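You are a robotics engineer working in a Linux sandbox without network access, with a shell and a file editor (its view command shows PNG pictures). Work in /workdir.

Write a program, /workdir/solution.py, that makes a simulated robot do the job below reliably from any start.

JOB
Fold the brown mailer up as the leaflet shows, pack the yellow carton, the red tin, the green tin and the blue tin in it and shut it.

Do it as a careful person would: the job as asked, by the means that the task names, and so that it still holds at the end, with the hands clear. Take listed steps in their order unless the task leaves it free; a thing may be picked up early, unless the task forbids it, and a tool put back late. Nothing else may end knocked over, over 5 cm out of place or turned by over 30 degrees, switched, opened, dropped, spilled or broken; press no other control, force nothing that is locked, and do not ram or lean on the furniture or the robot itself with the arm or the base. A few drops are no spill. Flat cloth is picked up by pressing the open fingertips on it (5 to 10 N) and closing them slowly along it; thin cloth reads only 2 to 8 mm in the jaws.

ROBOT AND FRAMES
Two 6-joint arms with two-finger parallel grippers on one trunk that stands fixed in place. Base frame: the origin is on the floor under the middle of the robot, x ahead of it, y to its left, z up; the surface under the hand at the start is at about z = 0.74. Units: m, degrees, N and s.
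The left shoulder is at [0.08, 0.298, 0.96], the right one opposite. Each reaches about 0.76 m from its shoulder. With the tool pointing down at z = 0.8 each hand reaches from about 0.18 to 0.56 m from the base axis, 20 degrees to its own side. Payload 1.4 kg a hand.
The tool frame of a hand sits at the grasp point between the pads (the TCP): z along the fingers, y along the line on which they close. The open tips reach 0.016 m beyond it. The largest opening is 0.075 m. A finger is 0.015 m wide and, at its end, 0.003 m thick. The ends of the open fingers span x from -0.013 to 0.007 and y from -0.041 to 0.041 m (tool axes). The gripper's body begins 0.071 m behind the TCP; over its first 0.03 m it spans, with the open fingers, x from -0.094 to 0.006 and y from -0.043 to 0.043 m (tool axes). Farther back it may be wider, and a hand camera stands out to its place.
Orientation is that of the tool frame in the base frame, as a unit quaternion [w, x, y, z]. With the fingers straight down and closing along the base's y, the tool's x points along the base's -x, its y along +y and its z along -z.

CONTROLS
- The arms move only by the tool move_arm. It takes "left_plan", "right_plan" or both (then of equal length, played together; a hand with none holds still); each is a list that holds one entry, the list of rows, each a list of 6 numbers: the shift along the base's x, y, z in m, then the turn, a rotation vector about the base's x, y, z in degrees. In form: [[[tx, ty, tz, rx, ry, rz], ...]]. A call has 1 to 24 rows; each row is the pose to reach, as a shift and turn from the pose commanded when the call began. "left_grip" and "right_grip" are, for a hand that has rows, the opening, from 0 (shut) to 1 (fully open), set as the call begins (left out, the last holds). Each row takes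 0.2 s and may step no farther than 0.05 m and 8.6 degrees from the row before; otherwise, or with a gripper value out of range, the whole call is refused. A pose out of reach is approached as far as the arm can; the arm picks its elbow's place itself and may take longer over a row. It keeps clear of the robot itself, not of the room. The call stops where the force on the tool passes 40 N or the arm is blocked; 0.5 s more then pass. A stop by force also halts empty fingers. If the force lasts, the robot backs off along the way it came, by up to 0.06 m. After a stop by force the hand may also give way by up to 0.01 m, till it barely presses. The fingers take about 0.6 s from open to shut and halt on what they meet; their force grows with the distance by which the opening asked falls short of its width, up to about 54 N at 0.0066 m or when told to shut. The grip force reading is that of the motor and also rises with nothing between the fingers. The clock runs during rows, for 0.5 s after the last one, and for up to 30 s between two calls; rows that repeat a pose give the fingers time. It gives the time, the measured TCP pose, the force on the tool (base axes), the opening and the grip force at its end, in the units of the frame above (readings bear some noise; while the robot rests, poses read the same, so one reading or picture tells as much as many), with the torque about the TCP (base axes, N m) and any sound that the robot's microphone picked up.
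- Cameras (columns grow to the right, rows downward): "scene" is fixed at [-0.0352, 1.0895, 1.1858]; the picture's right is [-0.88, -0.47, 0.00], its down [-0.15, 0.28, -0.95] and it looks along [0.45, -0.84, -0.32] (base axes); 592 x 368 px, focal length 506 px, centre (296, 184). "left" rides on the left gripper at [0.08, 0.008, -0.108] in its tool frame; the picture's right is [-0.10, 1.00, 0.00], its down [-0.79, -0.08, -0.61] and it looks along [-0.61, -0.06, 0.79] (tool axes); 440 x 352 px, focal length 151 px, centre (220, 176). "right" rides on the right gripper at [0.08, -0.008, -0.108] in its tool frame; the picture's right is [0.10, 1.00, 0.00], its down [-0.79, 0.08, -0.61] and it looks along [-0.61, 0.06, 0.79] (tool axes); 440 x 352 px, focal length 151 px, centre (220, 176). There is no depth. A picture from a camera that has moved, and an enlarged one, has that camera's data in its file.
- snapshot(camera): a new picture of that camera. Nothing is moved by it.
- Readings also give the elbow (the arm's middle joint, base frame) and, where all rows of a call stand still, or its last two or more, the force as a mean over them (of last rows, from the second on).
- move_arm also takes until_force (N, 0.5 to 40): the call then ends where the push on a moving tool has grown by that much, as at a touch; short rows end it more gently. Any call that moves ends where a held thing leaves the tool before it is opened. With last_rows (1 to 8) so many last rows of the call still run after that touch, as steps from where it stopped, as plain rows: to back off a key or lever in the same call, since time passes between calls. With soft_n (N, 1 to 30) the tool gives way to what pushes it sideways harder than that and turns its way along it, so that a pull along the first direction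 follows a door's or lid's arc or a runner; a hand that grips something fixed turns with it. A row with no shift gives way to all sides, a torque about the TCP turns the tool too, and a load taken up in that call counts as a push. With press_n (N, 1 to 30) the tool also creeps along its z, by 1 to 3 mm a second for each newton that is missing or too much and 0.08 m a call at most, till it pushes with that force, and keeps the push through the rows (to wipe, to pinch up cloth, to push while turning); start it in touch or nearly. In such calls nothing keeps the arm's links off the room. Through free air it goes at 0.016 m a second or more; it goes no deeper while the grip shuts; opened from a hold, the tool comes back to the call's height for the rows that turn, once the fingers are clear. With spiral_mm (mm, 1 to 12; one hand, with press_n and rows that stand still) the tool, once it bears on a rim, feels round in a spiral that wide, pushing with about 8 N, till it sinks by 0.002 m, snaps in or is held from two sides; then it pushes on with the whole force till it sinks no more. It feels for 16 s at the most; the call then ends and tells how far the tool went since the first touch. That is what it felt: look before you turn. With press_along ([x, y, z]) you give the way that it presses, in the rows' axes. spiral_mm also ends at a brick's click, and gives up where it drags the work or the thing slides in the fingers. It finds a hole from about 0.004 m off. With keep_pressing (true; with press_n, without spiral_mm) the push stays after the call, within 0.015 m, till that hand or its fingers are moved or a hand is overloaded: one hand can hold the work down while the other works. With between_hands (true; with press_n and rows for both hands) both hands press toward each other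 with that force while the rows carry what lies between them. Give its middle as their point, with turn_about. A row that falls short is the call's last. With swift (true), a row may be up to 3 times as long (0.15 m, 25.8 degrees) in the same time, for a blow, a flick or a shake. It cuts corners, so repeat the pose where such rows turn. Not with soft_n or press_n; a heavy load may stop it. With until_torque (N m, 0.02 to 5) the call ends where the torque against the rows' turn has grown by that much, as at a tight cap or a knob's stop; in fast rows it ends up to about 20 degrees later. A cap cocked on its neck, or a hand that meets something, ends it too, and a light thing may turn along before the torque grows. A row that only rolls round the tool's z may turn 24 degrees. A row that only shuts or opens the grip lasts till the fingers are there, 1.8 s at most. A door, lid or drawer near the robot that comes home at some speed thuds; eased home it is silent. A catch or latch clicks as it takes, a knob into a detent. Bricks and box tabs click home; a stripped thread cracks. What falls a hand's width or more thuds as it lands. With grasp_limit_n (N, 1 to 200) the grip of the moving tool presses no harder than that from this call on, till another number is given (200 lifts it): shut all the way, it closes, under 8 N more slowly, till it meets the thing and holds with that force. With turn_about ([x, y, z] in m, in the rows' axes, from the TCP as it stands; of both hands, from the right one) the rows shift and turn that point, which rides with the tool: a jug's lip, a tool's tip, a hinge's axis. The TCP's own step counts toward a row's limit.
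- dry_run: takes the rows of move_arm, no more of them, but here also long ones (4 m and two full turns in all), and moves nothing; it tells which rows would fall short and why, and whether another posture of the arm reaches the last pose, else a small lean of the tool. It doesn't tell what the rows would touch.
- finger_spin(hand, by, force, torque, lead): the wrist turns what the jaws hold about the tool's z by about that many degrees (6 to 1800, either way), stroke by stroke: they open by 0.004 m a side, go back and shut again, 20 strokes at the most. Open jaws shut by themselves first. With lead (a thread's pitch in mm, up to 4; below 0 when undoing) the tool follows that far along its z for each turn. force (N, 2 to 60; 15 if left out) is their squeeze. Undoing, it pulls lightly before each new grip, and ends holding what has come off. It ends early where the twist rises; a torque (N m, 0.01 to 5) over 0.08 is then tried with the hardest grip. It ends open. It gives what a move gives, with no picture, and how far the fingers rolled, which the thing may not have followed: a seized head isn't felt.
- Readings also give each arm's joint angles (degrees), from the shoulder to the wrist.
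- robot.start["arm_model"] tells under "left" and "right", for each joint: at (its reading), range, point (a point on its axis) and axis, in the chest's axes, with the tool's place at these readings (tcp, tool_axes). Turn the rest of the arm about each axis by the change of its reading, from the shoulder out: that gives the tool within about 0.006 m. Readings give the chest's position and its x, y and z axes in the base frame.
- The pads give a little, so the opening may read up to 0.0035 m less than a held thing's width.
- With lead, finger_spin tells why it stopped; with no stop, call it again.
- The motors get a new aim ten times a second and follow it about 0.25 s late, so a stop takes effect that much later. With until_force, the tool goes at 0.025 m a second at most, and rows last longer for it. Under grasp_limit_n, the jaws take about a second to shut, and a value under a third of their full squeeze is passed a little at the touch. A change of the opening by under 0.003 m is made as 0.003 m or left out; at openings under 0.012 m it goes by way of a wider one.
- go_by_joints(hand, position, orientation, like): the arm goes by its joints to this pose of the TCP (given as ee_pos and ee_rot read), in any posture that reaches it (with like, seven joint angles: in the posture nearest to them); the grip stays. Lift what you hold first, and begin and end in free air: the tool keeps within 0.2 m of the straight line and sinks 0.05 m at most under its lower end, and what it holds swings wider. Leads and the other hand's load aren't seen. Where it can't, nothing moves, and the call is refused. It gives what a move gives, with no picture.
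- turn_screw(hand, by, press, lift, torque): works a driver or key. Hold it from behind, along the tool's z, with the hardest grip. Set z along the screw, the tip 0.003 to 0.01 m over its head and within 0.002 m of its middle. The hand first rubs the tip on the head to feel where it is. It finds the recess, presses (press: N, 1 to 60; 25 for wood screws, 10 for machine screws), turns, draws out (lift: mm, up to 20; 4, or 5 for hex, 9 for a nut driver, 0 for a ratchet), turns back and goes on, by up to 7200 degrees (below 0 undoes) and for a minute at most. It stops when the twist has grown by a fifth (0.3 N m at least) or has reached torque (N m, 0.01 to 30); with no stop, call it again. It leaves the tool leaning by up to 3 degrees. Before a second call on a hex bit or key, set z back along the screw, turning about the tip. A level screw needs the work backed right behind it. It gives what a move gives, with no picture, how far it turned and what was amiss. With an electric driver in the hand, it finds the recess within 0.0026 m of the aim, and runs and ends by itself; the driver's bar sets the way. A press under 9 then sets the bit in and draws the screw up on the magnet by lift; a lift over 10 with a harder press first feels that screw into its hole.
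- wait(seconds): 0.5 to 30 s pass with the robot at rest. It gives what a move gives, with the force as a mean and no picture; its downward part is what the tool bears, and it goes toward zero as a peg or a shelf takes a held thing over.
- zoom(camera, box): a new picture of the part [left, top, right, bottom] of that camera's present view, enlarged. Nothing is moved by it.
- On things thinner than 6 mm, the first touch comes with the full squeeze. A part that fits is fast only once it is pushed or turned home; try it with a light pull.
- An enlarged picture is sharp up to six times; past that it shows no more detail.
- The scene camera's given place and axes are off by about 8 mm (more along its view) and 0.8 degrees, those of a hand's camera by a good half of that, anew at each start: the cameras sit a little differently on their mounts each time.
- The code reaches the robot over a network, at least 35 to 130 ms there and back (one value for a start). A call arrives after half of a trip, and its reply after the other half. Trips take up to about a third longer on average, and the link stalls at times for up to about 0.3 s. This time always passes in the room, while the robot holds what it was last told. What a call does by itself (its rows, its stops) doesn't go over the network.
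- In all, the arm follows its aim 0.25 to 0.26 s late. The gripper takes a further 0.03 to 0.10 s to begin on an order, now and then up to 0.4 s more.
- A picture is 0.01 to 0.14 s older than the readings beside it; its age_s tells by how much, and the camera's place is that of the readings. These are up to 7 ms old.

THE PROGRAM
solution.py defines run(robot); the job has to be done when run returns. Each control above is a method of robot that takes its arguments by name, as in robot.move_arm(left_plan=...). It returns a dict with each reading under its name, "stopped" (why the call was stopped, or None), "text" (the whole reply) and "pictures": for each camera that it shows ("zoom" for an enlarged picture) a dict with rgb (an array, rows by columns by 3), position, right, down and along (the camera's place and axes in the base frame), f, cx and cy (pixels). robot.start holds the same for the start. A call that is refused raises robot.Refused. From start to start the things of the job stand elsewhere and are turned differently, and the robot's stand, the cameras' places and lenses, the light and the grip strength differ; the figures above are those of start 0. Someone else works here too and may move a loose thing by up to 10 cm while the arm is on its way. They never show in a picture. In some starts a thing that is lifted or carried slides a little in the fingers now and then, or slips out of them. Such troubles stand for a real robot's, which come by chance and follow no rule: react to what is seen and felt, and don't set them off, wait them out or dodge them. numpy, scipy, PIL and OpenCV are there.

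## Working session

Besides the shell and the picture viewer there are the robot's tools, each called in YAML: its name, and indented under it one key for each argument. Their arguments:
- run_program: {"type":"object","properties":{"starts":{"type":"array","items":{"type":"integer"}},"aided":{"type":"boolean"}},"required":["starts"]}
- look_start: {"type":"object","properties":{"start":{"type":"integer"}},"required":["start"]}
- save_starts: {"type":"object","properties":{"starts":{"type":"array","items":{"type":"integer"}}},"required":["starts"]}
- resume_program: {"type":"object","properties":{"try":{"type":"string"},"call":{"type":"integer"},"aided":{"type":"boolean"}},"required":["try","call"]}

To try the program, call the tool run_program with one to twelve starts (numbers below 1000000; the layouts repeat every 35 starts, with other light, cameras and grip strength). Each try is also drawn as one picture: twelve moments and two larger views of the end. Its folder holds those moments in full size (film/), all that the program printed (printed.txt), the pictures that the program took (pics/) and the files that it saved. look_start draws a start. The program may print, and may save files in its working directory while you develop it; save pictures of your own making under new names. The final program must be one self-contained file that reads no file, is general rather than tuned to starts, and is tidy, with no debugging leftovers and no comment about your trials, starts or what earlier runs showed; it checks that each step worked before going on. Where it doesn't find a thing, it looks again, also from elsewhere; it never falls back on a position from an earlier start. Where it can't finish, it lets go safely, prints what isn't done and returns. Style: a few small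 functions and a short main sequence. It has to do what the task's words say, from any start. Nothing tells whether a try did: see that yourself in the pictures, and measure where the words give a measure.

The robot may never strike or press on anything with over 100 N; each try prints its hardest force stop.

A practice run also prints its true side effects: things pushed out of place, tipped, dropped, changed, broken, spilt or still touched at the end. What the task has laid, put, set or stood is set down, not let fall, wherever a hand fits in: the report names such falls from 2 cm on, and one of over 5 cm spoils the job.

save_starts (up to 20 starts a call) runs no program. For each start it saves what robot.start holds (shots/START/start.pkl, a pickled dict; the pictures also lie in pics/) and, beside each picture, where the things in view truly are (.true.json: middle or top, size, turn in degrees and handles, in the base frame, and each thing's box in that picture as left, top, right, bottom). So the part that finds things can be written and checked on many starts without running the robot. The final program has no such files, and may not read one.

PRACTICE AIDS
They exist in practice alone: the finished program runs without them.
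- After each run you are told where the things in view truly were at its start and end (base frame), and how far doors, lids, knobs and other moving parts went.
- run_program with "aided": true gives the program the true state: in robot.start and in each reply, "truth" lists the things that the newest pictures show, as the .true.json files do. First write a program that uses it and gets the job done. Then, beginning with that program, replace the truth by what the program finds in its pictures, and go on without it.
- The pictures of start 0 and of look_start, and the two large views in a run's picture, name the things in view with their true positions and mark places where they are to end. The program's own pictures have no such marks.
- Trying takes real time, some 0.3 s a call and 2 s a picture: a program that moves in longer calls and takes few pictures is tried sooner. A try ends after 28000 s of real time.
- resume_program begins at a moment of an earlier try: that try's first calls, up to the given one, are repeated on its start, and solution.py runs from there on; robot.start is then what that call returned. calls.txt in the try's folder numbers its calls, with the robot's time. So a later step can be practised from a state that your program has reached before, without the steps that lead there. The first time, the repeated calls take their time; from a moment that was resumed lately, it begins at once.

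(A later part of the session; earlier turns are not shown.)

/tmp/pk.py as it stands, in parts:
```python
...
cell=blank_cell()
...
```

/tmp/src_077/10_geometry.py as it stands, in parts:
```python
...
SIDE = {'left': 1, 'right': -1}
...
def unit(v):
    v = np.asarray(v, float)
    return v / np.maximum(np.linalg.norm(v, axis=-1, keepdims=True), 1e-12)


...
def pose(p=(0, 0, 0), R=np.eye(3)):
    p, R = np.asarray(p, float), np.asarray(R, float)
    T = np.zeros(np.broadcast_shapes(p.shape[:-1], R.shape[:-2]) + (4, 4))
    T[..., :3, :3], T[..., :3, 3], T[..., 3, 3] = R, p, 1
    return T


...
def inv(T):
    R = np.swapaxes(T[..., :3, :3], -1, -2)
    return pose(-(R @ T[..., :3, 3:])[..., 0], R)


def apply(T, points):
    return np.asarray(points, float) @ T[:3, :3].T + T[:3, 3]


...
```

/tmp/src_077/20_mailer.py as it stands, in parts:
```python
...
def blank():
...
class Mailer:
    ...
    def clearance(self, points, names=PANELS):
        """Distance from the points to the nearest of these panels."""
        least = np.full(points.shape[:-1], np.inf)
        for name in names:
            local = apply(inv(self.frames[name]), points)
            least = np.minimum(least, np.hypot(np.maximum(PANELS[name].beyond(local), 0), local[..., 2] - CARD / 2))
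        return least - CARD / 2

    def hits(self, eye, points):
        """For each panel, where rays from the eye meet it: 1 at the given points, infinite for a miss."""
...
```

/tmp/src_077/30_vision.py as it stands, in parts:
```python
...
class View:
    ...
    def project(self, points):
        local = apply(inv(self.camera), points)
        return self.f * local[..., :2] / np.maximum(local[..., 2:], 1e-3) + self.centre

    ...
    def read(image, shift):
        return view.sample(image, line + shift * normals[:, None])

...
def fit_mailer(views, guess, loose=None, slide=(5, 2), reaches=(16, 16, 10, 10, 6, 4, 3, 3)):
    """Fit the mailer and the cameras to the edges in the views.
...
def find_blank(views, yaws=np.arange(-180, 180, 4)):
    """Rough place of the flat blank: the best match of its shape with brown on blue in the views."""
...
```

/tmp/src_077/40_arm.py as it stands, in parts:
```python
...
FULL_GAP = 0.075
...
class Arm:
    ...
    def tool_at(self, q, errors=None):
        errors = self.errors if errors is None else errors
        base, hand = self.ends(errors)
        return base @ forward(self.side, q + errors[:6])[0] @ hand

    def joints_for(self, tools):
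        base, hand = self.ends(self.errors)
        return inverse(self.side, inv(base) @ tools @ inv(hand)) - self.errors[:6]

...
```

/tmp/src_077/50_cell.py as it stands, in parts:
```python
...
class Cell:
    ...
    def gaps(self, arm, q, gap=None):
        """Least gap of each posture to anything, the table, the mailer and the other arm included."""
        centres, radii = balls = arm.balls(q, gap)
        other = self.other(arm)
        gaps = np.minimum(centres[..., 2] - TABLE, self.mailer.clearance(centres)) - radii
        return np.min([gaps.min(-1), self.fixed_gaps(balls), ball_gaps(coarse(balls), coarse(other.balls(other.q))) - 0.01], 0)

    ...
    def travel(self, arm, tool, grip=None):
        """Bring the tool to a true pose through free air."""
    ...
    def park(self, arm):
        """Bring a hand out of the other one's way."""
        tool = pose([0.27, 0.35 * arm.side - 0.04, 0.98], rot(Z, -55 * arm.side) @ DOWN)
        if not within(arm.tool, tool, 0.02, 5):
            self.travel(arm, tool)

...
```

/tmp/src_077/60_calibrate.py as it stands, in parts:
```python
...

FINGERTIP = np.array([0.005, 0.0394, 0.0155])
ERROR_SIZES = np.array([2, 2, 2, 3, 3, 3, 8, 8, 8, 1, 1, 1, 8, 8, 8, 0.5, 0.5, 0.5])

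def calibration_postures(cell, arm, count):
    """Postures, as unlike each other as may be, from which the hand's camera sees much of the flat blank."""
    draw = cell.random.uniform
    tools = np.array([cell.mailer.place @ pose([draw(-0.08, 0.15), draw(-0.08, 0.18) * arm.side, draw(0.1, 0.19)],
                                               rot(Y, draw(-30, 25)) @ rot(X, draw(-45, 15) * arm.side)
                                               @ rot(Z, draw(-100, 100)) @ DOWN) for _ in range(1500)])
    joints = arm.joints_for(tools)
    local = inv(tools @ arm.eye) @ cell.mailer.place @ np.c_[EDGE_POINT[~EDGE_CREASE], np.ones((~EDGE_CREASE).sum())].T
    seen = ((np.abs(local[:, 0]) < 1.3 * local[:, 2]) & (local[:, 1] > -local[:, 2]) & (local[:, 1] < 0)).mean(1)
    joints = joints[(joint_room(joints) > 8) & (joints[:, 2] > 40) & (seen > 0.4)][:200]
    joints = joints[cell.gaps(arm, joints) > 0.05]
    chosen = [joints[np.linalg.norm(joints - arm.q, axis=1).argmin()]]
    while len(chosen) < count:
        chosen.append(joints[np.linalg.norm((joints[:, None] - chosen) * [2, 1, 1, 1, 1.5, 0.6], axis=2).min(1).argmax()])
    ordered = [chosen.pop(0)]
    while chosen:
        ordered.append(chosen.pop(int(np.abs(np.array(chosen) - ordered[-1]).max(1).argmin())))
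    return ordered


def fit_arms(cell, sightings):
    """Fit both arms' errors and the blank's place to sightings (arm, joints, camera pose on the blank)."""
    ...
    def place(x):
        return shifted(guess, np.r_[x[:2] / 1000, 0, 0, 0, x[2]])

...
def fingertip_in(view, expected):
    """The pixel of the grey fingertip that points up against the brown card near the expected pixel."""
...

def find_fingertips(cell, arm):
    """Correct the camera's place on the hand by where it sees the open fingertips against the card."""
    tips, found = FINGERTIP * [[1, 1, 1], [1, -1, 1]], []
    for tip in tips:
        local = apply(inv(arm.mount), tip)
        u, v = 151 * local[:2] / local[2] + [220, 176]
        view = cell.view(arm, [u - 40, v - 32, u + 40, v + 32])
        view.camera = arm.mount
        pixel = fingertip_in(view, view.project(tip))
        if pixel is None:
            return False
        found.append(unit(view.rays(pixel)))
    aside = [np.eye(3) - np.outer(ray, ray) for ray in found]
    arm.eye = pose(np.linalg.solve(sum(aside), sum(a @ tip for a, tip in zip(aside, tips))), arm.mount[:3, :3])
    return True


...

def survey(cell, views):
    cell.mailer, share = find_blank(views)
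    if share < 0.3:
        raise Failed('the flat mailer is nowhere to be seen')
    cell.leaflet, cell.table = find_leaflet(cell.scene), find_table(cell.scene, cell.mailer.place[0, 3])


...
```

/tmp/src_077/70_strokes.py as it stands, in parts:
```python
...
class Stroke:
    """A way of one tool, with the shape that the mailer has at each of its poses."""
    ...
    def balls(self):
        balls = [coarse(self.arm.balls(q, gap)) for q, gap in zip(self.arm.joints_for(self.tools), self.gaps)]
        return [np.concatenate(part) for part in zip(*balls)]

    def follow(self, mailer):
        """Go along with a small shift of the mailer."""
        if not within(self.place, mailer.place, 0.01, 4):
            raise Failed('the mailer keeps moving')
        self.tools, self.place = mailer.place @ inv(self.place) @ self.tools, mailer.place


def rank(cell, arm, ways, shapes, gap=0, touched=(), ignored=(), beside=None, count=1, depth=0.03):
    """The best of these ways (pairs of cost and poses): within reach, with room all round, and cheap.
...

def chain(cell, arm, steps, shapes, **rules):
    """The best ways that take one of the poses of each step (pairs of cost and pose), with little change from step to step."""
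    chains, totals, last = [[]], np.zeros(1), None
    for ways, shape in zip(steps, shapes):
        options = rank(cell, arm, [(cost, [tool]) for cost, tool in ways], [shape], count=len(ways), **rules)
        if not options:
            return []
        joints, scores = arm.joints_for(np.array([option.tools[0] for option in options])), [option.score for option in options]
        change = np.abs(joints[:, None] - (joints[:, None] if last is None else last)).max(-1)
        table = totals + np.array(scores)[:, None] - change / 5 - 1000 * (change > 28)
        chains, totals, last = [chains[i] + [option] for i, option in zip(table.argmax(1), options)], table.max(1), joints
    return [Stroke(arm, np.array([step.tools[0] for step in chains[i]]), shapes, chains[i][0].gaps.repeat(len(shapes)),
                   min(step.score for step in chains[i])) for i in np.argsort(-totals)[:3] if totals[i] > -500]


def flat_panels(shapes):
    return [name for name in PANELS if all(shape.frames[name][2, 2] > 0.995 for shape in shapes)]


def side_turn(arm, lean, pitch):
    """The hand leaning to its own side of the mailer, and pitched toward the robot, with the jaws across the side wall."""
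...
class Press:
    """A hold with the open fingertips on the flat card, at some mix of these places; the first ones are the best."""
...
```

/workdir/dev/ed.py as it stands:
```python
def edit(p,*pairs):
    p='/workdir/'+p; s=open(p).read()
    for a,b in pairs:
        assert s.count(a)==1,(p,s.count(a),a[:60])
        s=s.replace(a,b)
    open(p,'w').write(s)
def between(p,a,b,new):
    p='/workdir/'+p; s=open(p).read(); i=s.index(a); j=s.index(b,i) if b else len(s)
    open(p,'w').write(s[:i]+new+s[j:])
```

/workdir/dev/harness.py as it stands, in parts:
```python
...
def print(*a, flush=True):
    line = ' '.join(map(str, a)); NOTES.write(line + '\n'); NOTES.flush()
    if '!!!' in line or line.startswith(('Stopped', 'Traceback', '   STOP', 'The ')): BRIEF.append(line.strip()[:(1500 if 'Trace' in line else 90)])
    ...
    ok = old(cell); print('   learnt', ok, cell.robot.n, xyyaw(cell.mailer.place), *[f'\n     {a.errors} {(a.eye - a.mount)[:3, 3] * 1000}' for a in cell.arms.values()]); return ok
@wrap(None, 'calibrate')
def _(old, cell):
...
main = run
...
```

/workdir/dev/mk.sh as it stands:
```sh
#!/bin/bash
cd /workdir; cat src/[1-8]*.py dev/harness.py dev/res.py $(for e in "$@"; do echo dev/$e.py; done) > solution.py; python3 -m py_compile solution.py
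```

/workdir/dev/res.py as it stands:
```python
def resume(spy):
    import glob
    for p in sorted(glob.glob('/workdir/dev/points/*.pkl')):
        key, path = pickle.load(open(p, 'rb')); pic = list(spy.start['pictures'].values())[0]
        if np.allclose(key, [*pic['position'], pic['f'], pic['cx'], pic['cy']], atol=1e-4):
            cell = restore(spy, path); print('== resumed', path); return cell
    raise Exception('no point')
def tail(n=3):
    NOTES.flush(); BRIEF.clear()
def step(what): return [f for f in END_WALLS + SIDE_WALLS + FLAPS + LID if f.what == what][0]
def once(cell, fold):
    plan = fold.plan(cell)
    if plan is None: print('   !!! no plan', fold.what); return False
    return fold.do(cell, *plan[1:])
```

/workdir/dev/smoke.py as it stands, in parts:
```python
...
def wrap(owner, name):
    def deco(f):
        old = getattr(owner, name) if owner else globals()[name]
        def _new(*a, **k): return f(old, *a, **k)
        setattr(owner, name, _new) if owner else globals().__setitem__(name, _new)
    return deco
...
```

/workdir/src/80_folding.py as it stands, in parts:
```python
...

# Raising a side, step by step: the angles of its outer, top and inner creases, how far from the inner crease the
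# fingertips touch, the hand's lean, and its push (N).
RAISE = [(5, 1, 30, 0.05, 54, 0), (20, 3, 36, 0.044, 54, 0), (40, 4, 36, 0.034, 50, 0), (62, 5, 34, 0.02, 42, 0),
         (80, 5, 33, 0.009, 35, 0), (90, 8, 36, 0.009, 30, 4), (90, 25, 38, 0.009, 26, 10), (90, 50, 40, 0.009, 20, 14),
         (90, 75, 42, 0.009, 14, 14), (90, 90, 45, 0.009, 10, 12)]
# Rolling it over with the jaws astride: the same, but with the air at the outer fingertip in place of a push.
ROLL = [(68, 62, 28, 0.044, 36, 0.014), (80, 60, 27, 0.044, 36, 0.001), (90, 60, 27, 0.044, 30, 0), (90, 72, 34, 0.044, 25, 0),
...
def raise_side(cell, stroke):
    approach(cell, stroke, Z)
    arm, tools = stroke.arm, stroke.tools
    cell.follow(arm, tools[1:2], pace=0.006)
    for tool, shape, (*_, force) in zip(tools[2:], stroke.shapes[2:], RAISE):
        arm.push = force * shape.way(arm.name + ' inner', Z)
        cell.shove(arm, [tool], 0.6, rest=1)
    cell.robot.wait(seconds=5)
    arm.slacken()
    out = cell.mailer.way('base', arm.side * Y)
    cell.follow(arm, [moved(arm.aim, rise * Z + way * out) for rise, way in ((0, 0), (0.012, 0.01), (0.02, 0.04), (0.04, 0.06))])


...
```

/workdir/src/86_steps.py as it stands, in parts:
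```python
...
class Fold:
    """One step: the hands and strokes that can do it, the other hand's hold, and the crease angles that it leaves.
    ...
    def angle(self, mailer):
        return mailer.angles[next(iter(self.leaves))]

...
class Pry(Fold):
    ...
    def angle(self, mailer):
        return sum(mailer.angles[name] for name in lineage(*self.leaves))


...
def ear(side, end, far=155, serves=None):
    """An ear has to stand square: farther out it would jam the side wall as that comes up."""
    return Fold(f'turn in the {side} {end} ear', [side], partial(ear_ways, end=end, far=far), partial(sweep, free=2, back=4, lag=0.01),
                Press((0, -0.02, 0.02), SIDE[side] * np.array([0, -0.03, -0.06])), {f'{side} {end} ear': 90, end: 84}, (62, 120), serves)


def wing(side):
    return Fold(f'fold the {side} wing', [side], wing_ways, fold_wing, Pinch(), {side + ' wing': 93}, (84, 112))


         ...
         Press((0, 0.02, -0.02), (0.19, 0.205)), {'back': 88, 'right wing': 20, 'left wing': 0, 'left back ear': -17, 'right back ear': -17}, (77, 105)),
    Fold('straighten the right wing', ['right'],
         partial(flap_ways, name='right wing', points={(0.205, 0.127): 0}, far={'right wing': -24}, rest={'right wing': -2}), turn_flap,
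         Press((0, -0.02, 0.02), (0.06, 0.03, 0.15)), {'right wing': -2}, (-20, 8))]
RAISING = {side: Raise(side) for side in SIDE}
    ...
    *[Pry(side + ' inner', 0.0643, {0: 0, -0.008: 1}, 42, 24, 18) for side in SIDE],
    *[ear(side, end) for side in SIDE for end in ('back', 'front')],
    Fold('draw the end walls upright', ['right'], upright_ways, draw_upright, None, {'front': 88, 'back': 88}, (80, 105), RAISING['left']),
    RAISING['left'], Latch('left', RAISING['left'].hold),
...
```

```bash
cd /workdir && cat > /tmp/e.py <<'E'
exec(open('dev/ed.py').read())
# chain with midpoint check
between('src/70_strokes.py','def chain(','def flat_panels','''def chain(cell, arm, steps, shapes, **rules):
    """The best ways that take one of the poses of each step (pairs of cost and pose), with little change and room between them."""
    chains, totals, last = [[]], np.zeros(1), None
    for ways, shape in zip(steps, shapes):
        options = rank(cell, arm, [(cost, [tool]) for cost, tool in ways], [shape], count=len(ways), **rules)
        if not options:
            return []
        joints, scores = arm.joints_for(np.array([option.tools[0] for option in options])), [option.score for option in options]
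        changes = np.zeros((len(joints), 1, 6)) if last is None else last - joints[:, None]
        table = totals + np.array(scores)[:, None] - np.abs(changes).max(-1) / 5 - 1000 * (np.abs(changes).max(-1) > 28)
        rows, best = np.arange(len(table))[:, None], np.argsort(-table, 1)[:, :3]
        centres, radii = arm.balls(joints[:, None] + changes[rows, best] / 2, 0)
        table = table[rows, best] - 1000 * (shape.clearance(centres[:, :, radii > 0.012]) < radii[radii > 0.012]).any(-1)
        chains = [chains[i] + [option] for i, option in zip(best[rows[:, 0], table.argmax(1)], options)]
        totals, last = table.max(1), joints
    return [Stroke(arm, np.array([step.tools[0] for step in chains[i]]), shapes, chains[i][0].gaps.repeat(len(shapes)),
                   min(step.score for step in chains[i])) for i in np.argsort(-totals)[:3] if totals[i] > -500]


''')
between('src/80_folding.py','# Raising a side, step','# Rolling it over','''# Raising a side, step by step: the angles of its outer, top and inner creases, how far from the inner crease the
# fingertips touch, the hand's lean, and its push (N). The fingers let it spring back once, to set on near the crease.
RAISE = [(5, 1, 30, 0.05, 54, 0), (20, 3, 34, 0.047, 54, 0), (45, 4, 32, 0.047, 50, 0), (72, 5, 30, 0.047, 44, 0),
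         (28, 2, 22, 0.009, 54, 0), (58, 4, 24, 0.009, 44, 0), (80, 5, 28, 0.009, 35, 0), (90, 8, 36, 0.009, 30, 4),
         (90, 25, 38, 0.009, 26, 10), (90, 50, 40, 0.009, 20, 14), (90, 75, 42, 0.009, 14, 14), (90, 90, 45, 0.009, 10, 12)]
''')
edit('src/80_folding.py',("    cell.follow(arm, tools[1:2], pace=0.006)\n    for tool, shape","    cell.follow(arm, tools[[0, 0, 1]], pace=0.006)\n    for tool, shape"))
p='src/60_calibrate.py'
edit(p,("FINGERTIP = np.array([0.005, 0.0394, 0.0155])","FINGERTIPS = np.array([[0.005, 0.0394, 0.0155], [0.005, -0.0394, 0.0155]])"),
("def calibration_postures(cell, arm, count):\n    \"\"\"Postures, as unlike each other as may be, from which the hand's camera sees much of the flat blank.\"\"\"",
 "def viewpoints(cell, arm):\n    \"\"\"Postures from which the hand's camera sees much of the flat blank.\"\"\""),
("""    joints = joints[cell.gaps(arm, joints) > 0.05]
    chosen =""","""    return joints[cell.gaps(arm, joints) > 0.05]


def tour(arm, joints, count):
    \"\"\"Some of these postures, as unlike each other as may be, in a short order.\"\"\"
    chosen ="""))
between(p,'def find_fingertips','def survey','''def eye_by_fingertips(cell, arm):
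    """The camera's place on the hand, by where it sees the open fingertips against the card, or None."""
    rays = []
    for tip in FINGERTIPS:
        local = apply(inv(arm.mount), tip)
        u, v = 151 * local[:2] / local[2] + [220, 176]
        view = cell.view(arm, [u - 40, v - 32, u + 40, v + 32])
        view.camera = arm.mount
        pixel = fingertip_in(view, view.project(tip))
        if pixel is None:
            return None
        rays.append(unit(view.rays(pixel)))
    aside = [np.eye(3) - np.outer(ray, ray) for ray in rays]
    return np.linalg.solve(sum(aside), sum(a @ tip for a, tip in zip(aside, FINGERTIPS)))


def find_fingertips(cell, arm):
    """Correct the camera's place on the hand, once two looks at the fingertips agree. Tells whether they did."""
    around, eyes = np.vstack([FINGERTIPS + 0.015 * way for way in (X, -X, Y, -Y)]), []
    joints = viewpoints(cell, arm)
    bare = [np.isinf(cell.mailer.hits(apply(tool, arm.eye[:3, 3]), apply(tool, around)).min(1)).sum() for tool in arm.tool_at(joints)]
    for q in joints[np.lexsort([np.abs(joints - arm.q).max(1), bare])[:10]]:
        cell.travel(arm, arm.tool_at(q), FULL_GAP)
        eye = eye_by_fingertips(cell, arm)
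        if eye is not None:
            alike = [other for other in eyes if np.linalg.norm(other - eye) < 0.0012]
            if alike:
                arm.eye = pose(np.mean(alike + [eye], 0), arm.mount[:3, :3])
                return True
            eyes.append(eye)
    return False


def learn_arms(cell):
    """Look at the flat blank from many postures, and so learn the errors of both arms."""
    sightings = []
    for arm in cell.arms.values():
        for q in tour(arm, viewpoints(cell, arm), 9):
            cell.travel(arm, arm.tool_at(q), FULL_GAP)
            view = cell.view(arm, doubt=(15, 4))
            rough = find_blank([view], angle(*cell.mailer.place[[1, 0], 0]) + np.arange(-10, 11, 2))[0]
            if fit_mailer([view], rough, slide=(0.01, 0.01)).agree > 100:
                sightings.append((arm, arm.q, inv(rough.place) @ view.camera))
                fit_arms(cell, sightings)
        learnt = sum(sighting[0] is arm for sighting in sightings) >= 5 and find_fingertips(cell, arm)
        cell.park(arm)
        if not learnt:
            return False
    return True


''')
p='src/86_steps.py'
edit(p,("""def wing(side):
""","""def straight_wing(side):
    name = side + ' wing'
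    return Fold(f'straighten the {name}', [side], partial(flap_ways, name=name, points={(0.205, 0.127): 0}, far={name: -24}, rest={name: -2}),
                turn_flap, Press((0, -0.02, 0.02), SIDE[side] * np.array([-0.06, -0.03, -0.15])), {name: -2}, (-20, 10))


def wing(side):
"""),
("""    Fold('straighten the right wing', ['right'],
         partial(flap_ways, name='right wing', points={(0.205, 0.127): 0}, far={'right wing': -24}, rest={'right wing': -2}), turn_flap,
         Press((0, -0.02, 0.02), (0.06, 0.03, 0.15)), {'right wing': -2}, (-20, 8))]""","    straight_wing('right')]"),
("    *[ear(side, end) for side in SIDE for end in ('back', 'front')],\n","    *[ear(side, end) for side in SIDE for end in ('back', 'front')], *map(straight_wing, SIDE),\n"))
edit('dev/harness.py',("@wrap(None, 'calibrate')","""@wrap(None, 'eye_by_fingertips')
def _(old, cell, arm):
    e = old(cell, arm); print('   eye', arm.name, cell.robot.n, None if e is None else (e - arm.mount[:3, 3]) * 1000); return e
@wrap(None, 'calibrate')"""))
E
python3 /tmp/e.py; grep -n "FINGERTIP\b\|calibration_postures\|tips_over" -r src dev/smoke.py dev/feas.py; cat dev/smoke.py | head -70
```

```text
dev/smoke.py:36:        for q in calibration_postures(cell, arm, 9): cell.travel(arm, arm.tool_at(q), FULL_GAP)
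"""Runs the whole control flow on a robot that only echoes its commands; no pictures."""
exec(open('/workdir/dev/lib.py').read())
import time
class Echo:
    class Refused(Exception): pass
    def __init__(s, start):
        s.start, s.n, s.T, s.gap, s.cell, s.held = start, 0, {}, {h: 0.075 for h in SIDE}, None, None
        for h in SIDE:
            w, x, y, z = start[h + '_ee_rot']; s.T[h] = pose(start[h + '_ee_pos'], Rotation.from_quat([x, y, z, w]).as_matrix())
    def move_arm(s, **k):
        s.n += 1; heard = None
        for h in SIDE:
            if h + '_plan' in k:
                rows = np.array(k[h + '_plan'][0]); assert np.isfinite(rows).all() and len(rows) <= 24
                s.T[h] = shifted(s.T[h], rows[-1])
                if h + '_grip' in k:
                    assert 0 <= k[h + '_grip'] <= 1; s.gap[h] = k[h + '_grip'] * 0.075
                    if k.get('grasp_limit_n') == 20: s.gap[h] = s.held.size[1] - 0.001
                    if k.get('grasp_limit_n') == 35: s.gap[h] = 0.0086; heard = 'click, click'
        r = {'stopped': None, 'text': '', 'heard': heard}
        for h in SIDE:
            x, y, z, w = Rotation.from_matrix(s.T[h][:3, :3]).as_quat()
            r |= {h + '_ee_pos': s.T[h][:3, 3], h + '_ee_rot': [w, x, y, z], h + '_finger_gap': s.gap[h], h + '_wrist_force': [0, 0, 0]}
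        return r
    def wait(s, seconds): assert 0.5 <= seconds <= 30; s.n += 1; return {}
def wrap(owner, name):
    def deco(f):
        old = getattr(owner, name) if owner else globals()[name]
        def _new(*a, **k): return f(old, *a, **k)
        setattr(owner, name, _new) if owner else globals().__setitem__(name, _new)
    return deco
def calibrate(cell):
    survey(cell, [cell.scene] + [View(cell.robot.start['pictures'][name]) for name in SIDE])
    for arm in cell.arms.values(): cell.park(arm)
    for arm in cell.arms.values():
        for q in calibration_postures(cell, arm, 9): cell.travel(arm, arm.tool_at(q), FULL_GAP)
        cell.park(arm)
    for n in GOODS:
        if n in TRUTH: cell.items[n] = Item(n, on_table(*TRUTH[n]['centre'][:2], TRUTH[n]['yaw']))
        else: cell.items[n] = Item(n, on_table(0.4, -0.6 + 0.01 * len(n), 0))
Cell.look = lambda self, spans=(): True
PUT = {}
@wrap(None, 'take_item')
def _(old, cell, name, targets):
    cell.robot.held = item = cell.items[name]; put = old(cell, name, targets)
    if put is not None: PUT[name] = (put, item)
    return put
@wrap(None, 'nudge')
def _(old, cell, name):
    old(cell, name); OUT.append('NUDGE'); p = cell.items[name].place; p[:2, 3] += 0.06 * unit([0.38 - p[0, 3], np.sign(p[1, 3]) * 0.3 - p[1, 3]])
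def locate(cell, names, first=None):
    for n in names:
        if n in PUT:
            put, item = PUT.pop(n); p = apply(put.tools[2], PAD) - [0, 0.008 * put.tools[2][2, 1] * np.sign(put.tools[2][1, 1]), 0]; OUT.append(f'put {put.score:.0f}'); cell.items[n] = Item(n, on_table(p[0], p[1], angle(*put.tools[2][[1, 0], 1]) - 90))
def not_packed(cell): return []
@wrap(Fold, 'do')
def _(old, self, cell, s, h):
    OUT.append(''.join(w[0] for w in self.what.split() if w != 'the') + f' {s.arm.name[0]}{s.score:.0f}' + (f'/{h.score:.0f}' if h else '')); ok = old(self, cell, s, h)
    if not ok: OUT.append('FAILED')
    return ok
@wrap(None, 'bring')
def _(old, cell, goal):
    OUT.append(f'bring{xyyaw(goal).round()}'); old(cell, goal)
    if not within(cell.mailer.place, goal, 0.012, 3): OUT.append(f'SHORT{xyyaw(cell.mailer.place).round()}')
@wrap(None, 'withdraw')
def _(old, cell, arm): OUT.append(f'WITHDRAW {sys.exc_info()[1]}'); old(cell, arm)
@wrap(None, 'back_off')
def _(old, cell): OUT.append(f'BACKOFF {sys.exc_info()[1]}'); old(cell)
for s in sys.argv[1:]:
    d, TRUTH = shot(int(s)); OUT = []; t = time.time(); r = Echo(d)
```

```bash
cd /workdir && sed -i 's/calibration_postures(cell, arm, 9)/tour(arm, viewpoints(cell, arm), 9)/; s/if k.get(.grasp_limit_n.) == 35: s.gap\[h\] = 0.0086; heard = .click, click./if k.get("grasp_limit_n") == 28: s.gap[h] = 0.0086\n                    if k.get("grasp_limit_n") == 40 and s.gap[h] == 0 and sys._getframe(4).f_code.co_name == "squeeze_side": s.gap[h] = 0.0086; heard = "click, click"/' dev/smoke.py && (V=1 python3 dev/smoke.py 5 & V=1 python3 dev/smoke.py 7; wait) 2>&1 | cut -c1-900
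cat > dev/peeky.py <<'E'
def experiment(spy):
    main(spy)
E
dev/mk.sh pk peeky
```

```text
5 763 calls 82 s: bring[ 390. -100.  -42.], put 12, put 12, purw r4, puf r11, fufw l6/9, ll r12/7, fubw r12/5, srw r10/5, bring[390. -70.   1.], put 12, puli l5, puri r5, tilbe l3/5, tilfe l9/4, tirbe r5/7, tirfe r9/2, dewu r12, rls l-3/1, rols l-3/1, tirbe r9/4, tirfe r8/1, rrs r-3/2, rors r-3/4, put 8, put 8, put 2, put 0, bring[390. -70.   1.], flw l11/5, frw r12/5, ft l10/2, bring[360. -30. -40.], sl r10
7 787 calls 100 s: bring[ 390. -140.  -50.], NUDGE, put 12, purw r6, puf r11, fufw l9/10, ll r10/7, fubw r12/2, srw r6/4, bring[ 375. -150.    1.], puli r5, puri r5, tilbe l-0/2, tilfe l9/4, tirbe r6/4, tirfe r9/4, dewu r12, rls l-3/-2, rols l-1/-2, tirbe r9/1, tirfe r9/1, rrs r-5/-1, rors r-3/4, put 8, put 8, put 2, put 0, bring[ 375. -150.    1.], flw l11/5, frw r10/5, ft l10/2, bring[360. -30. -40.], sl r10
```

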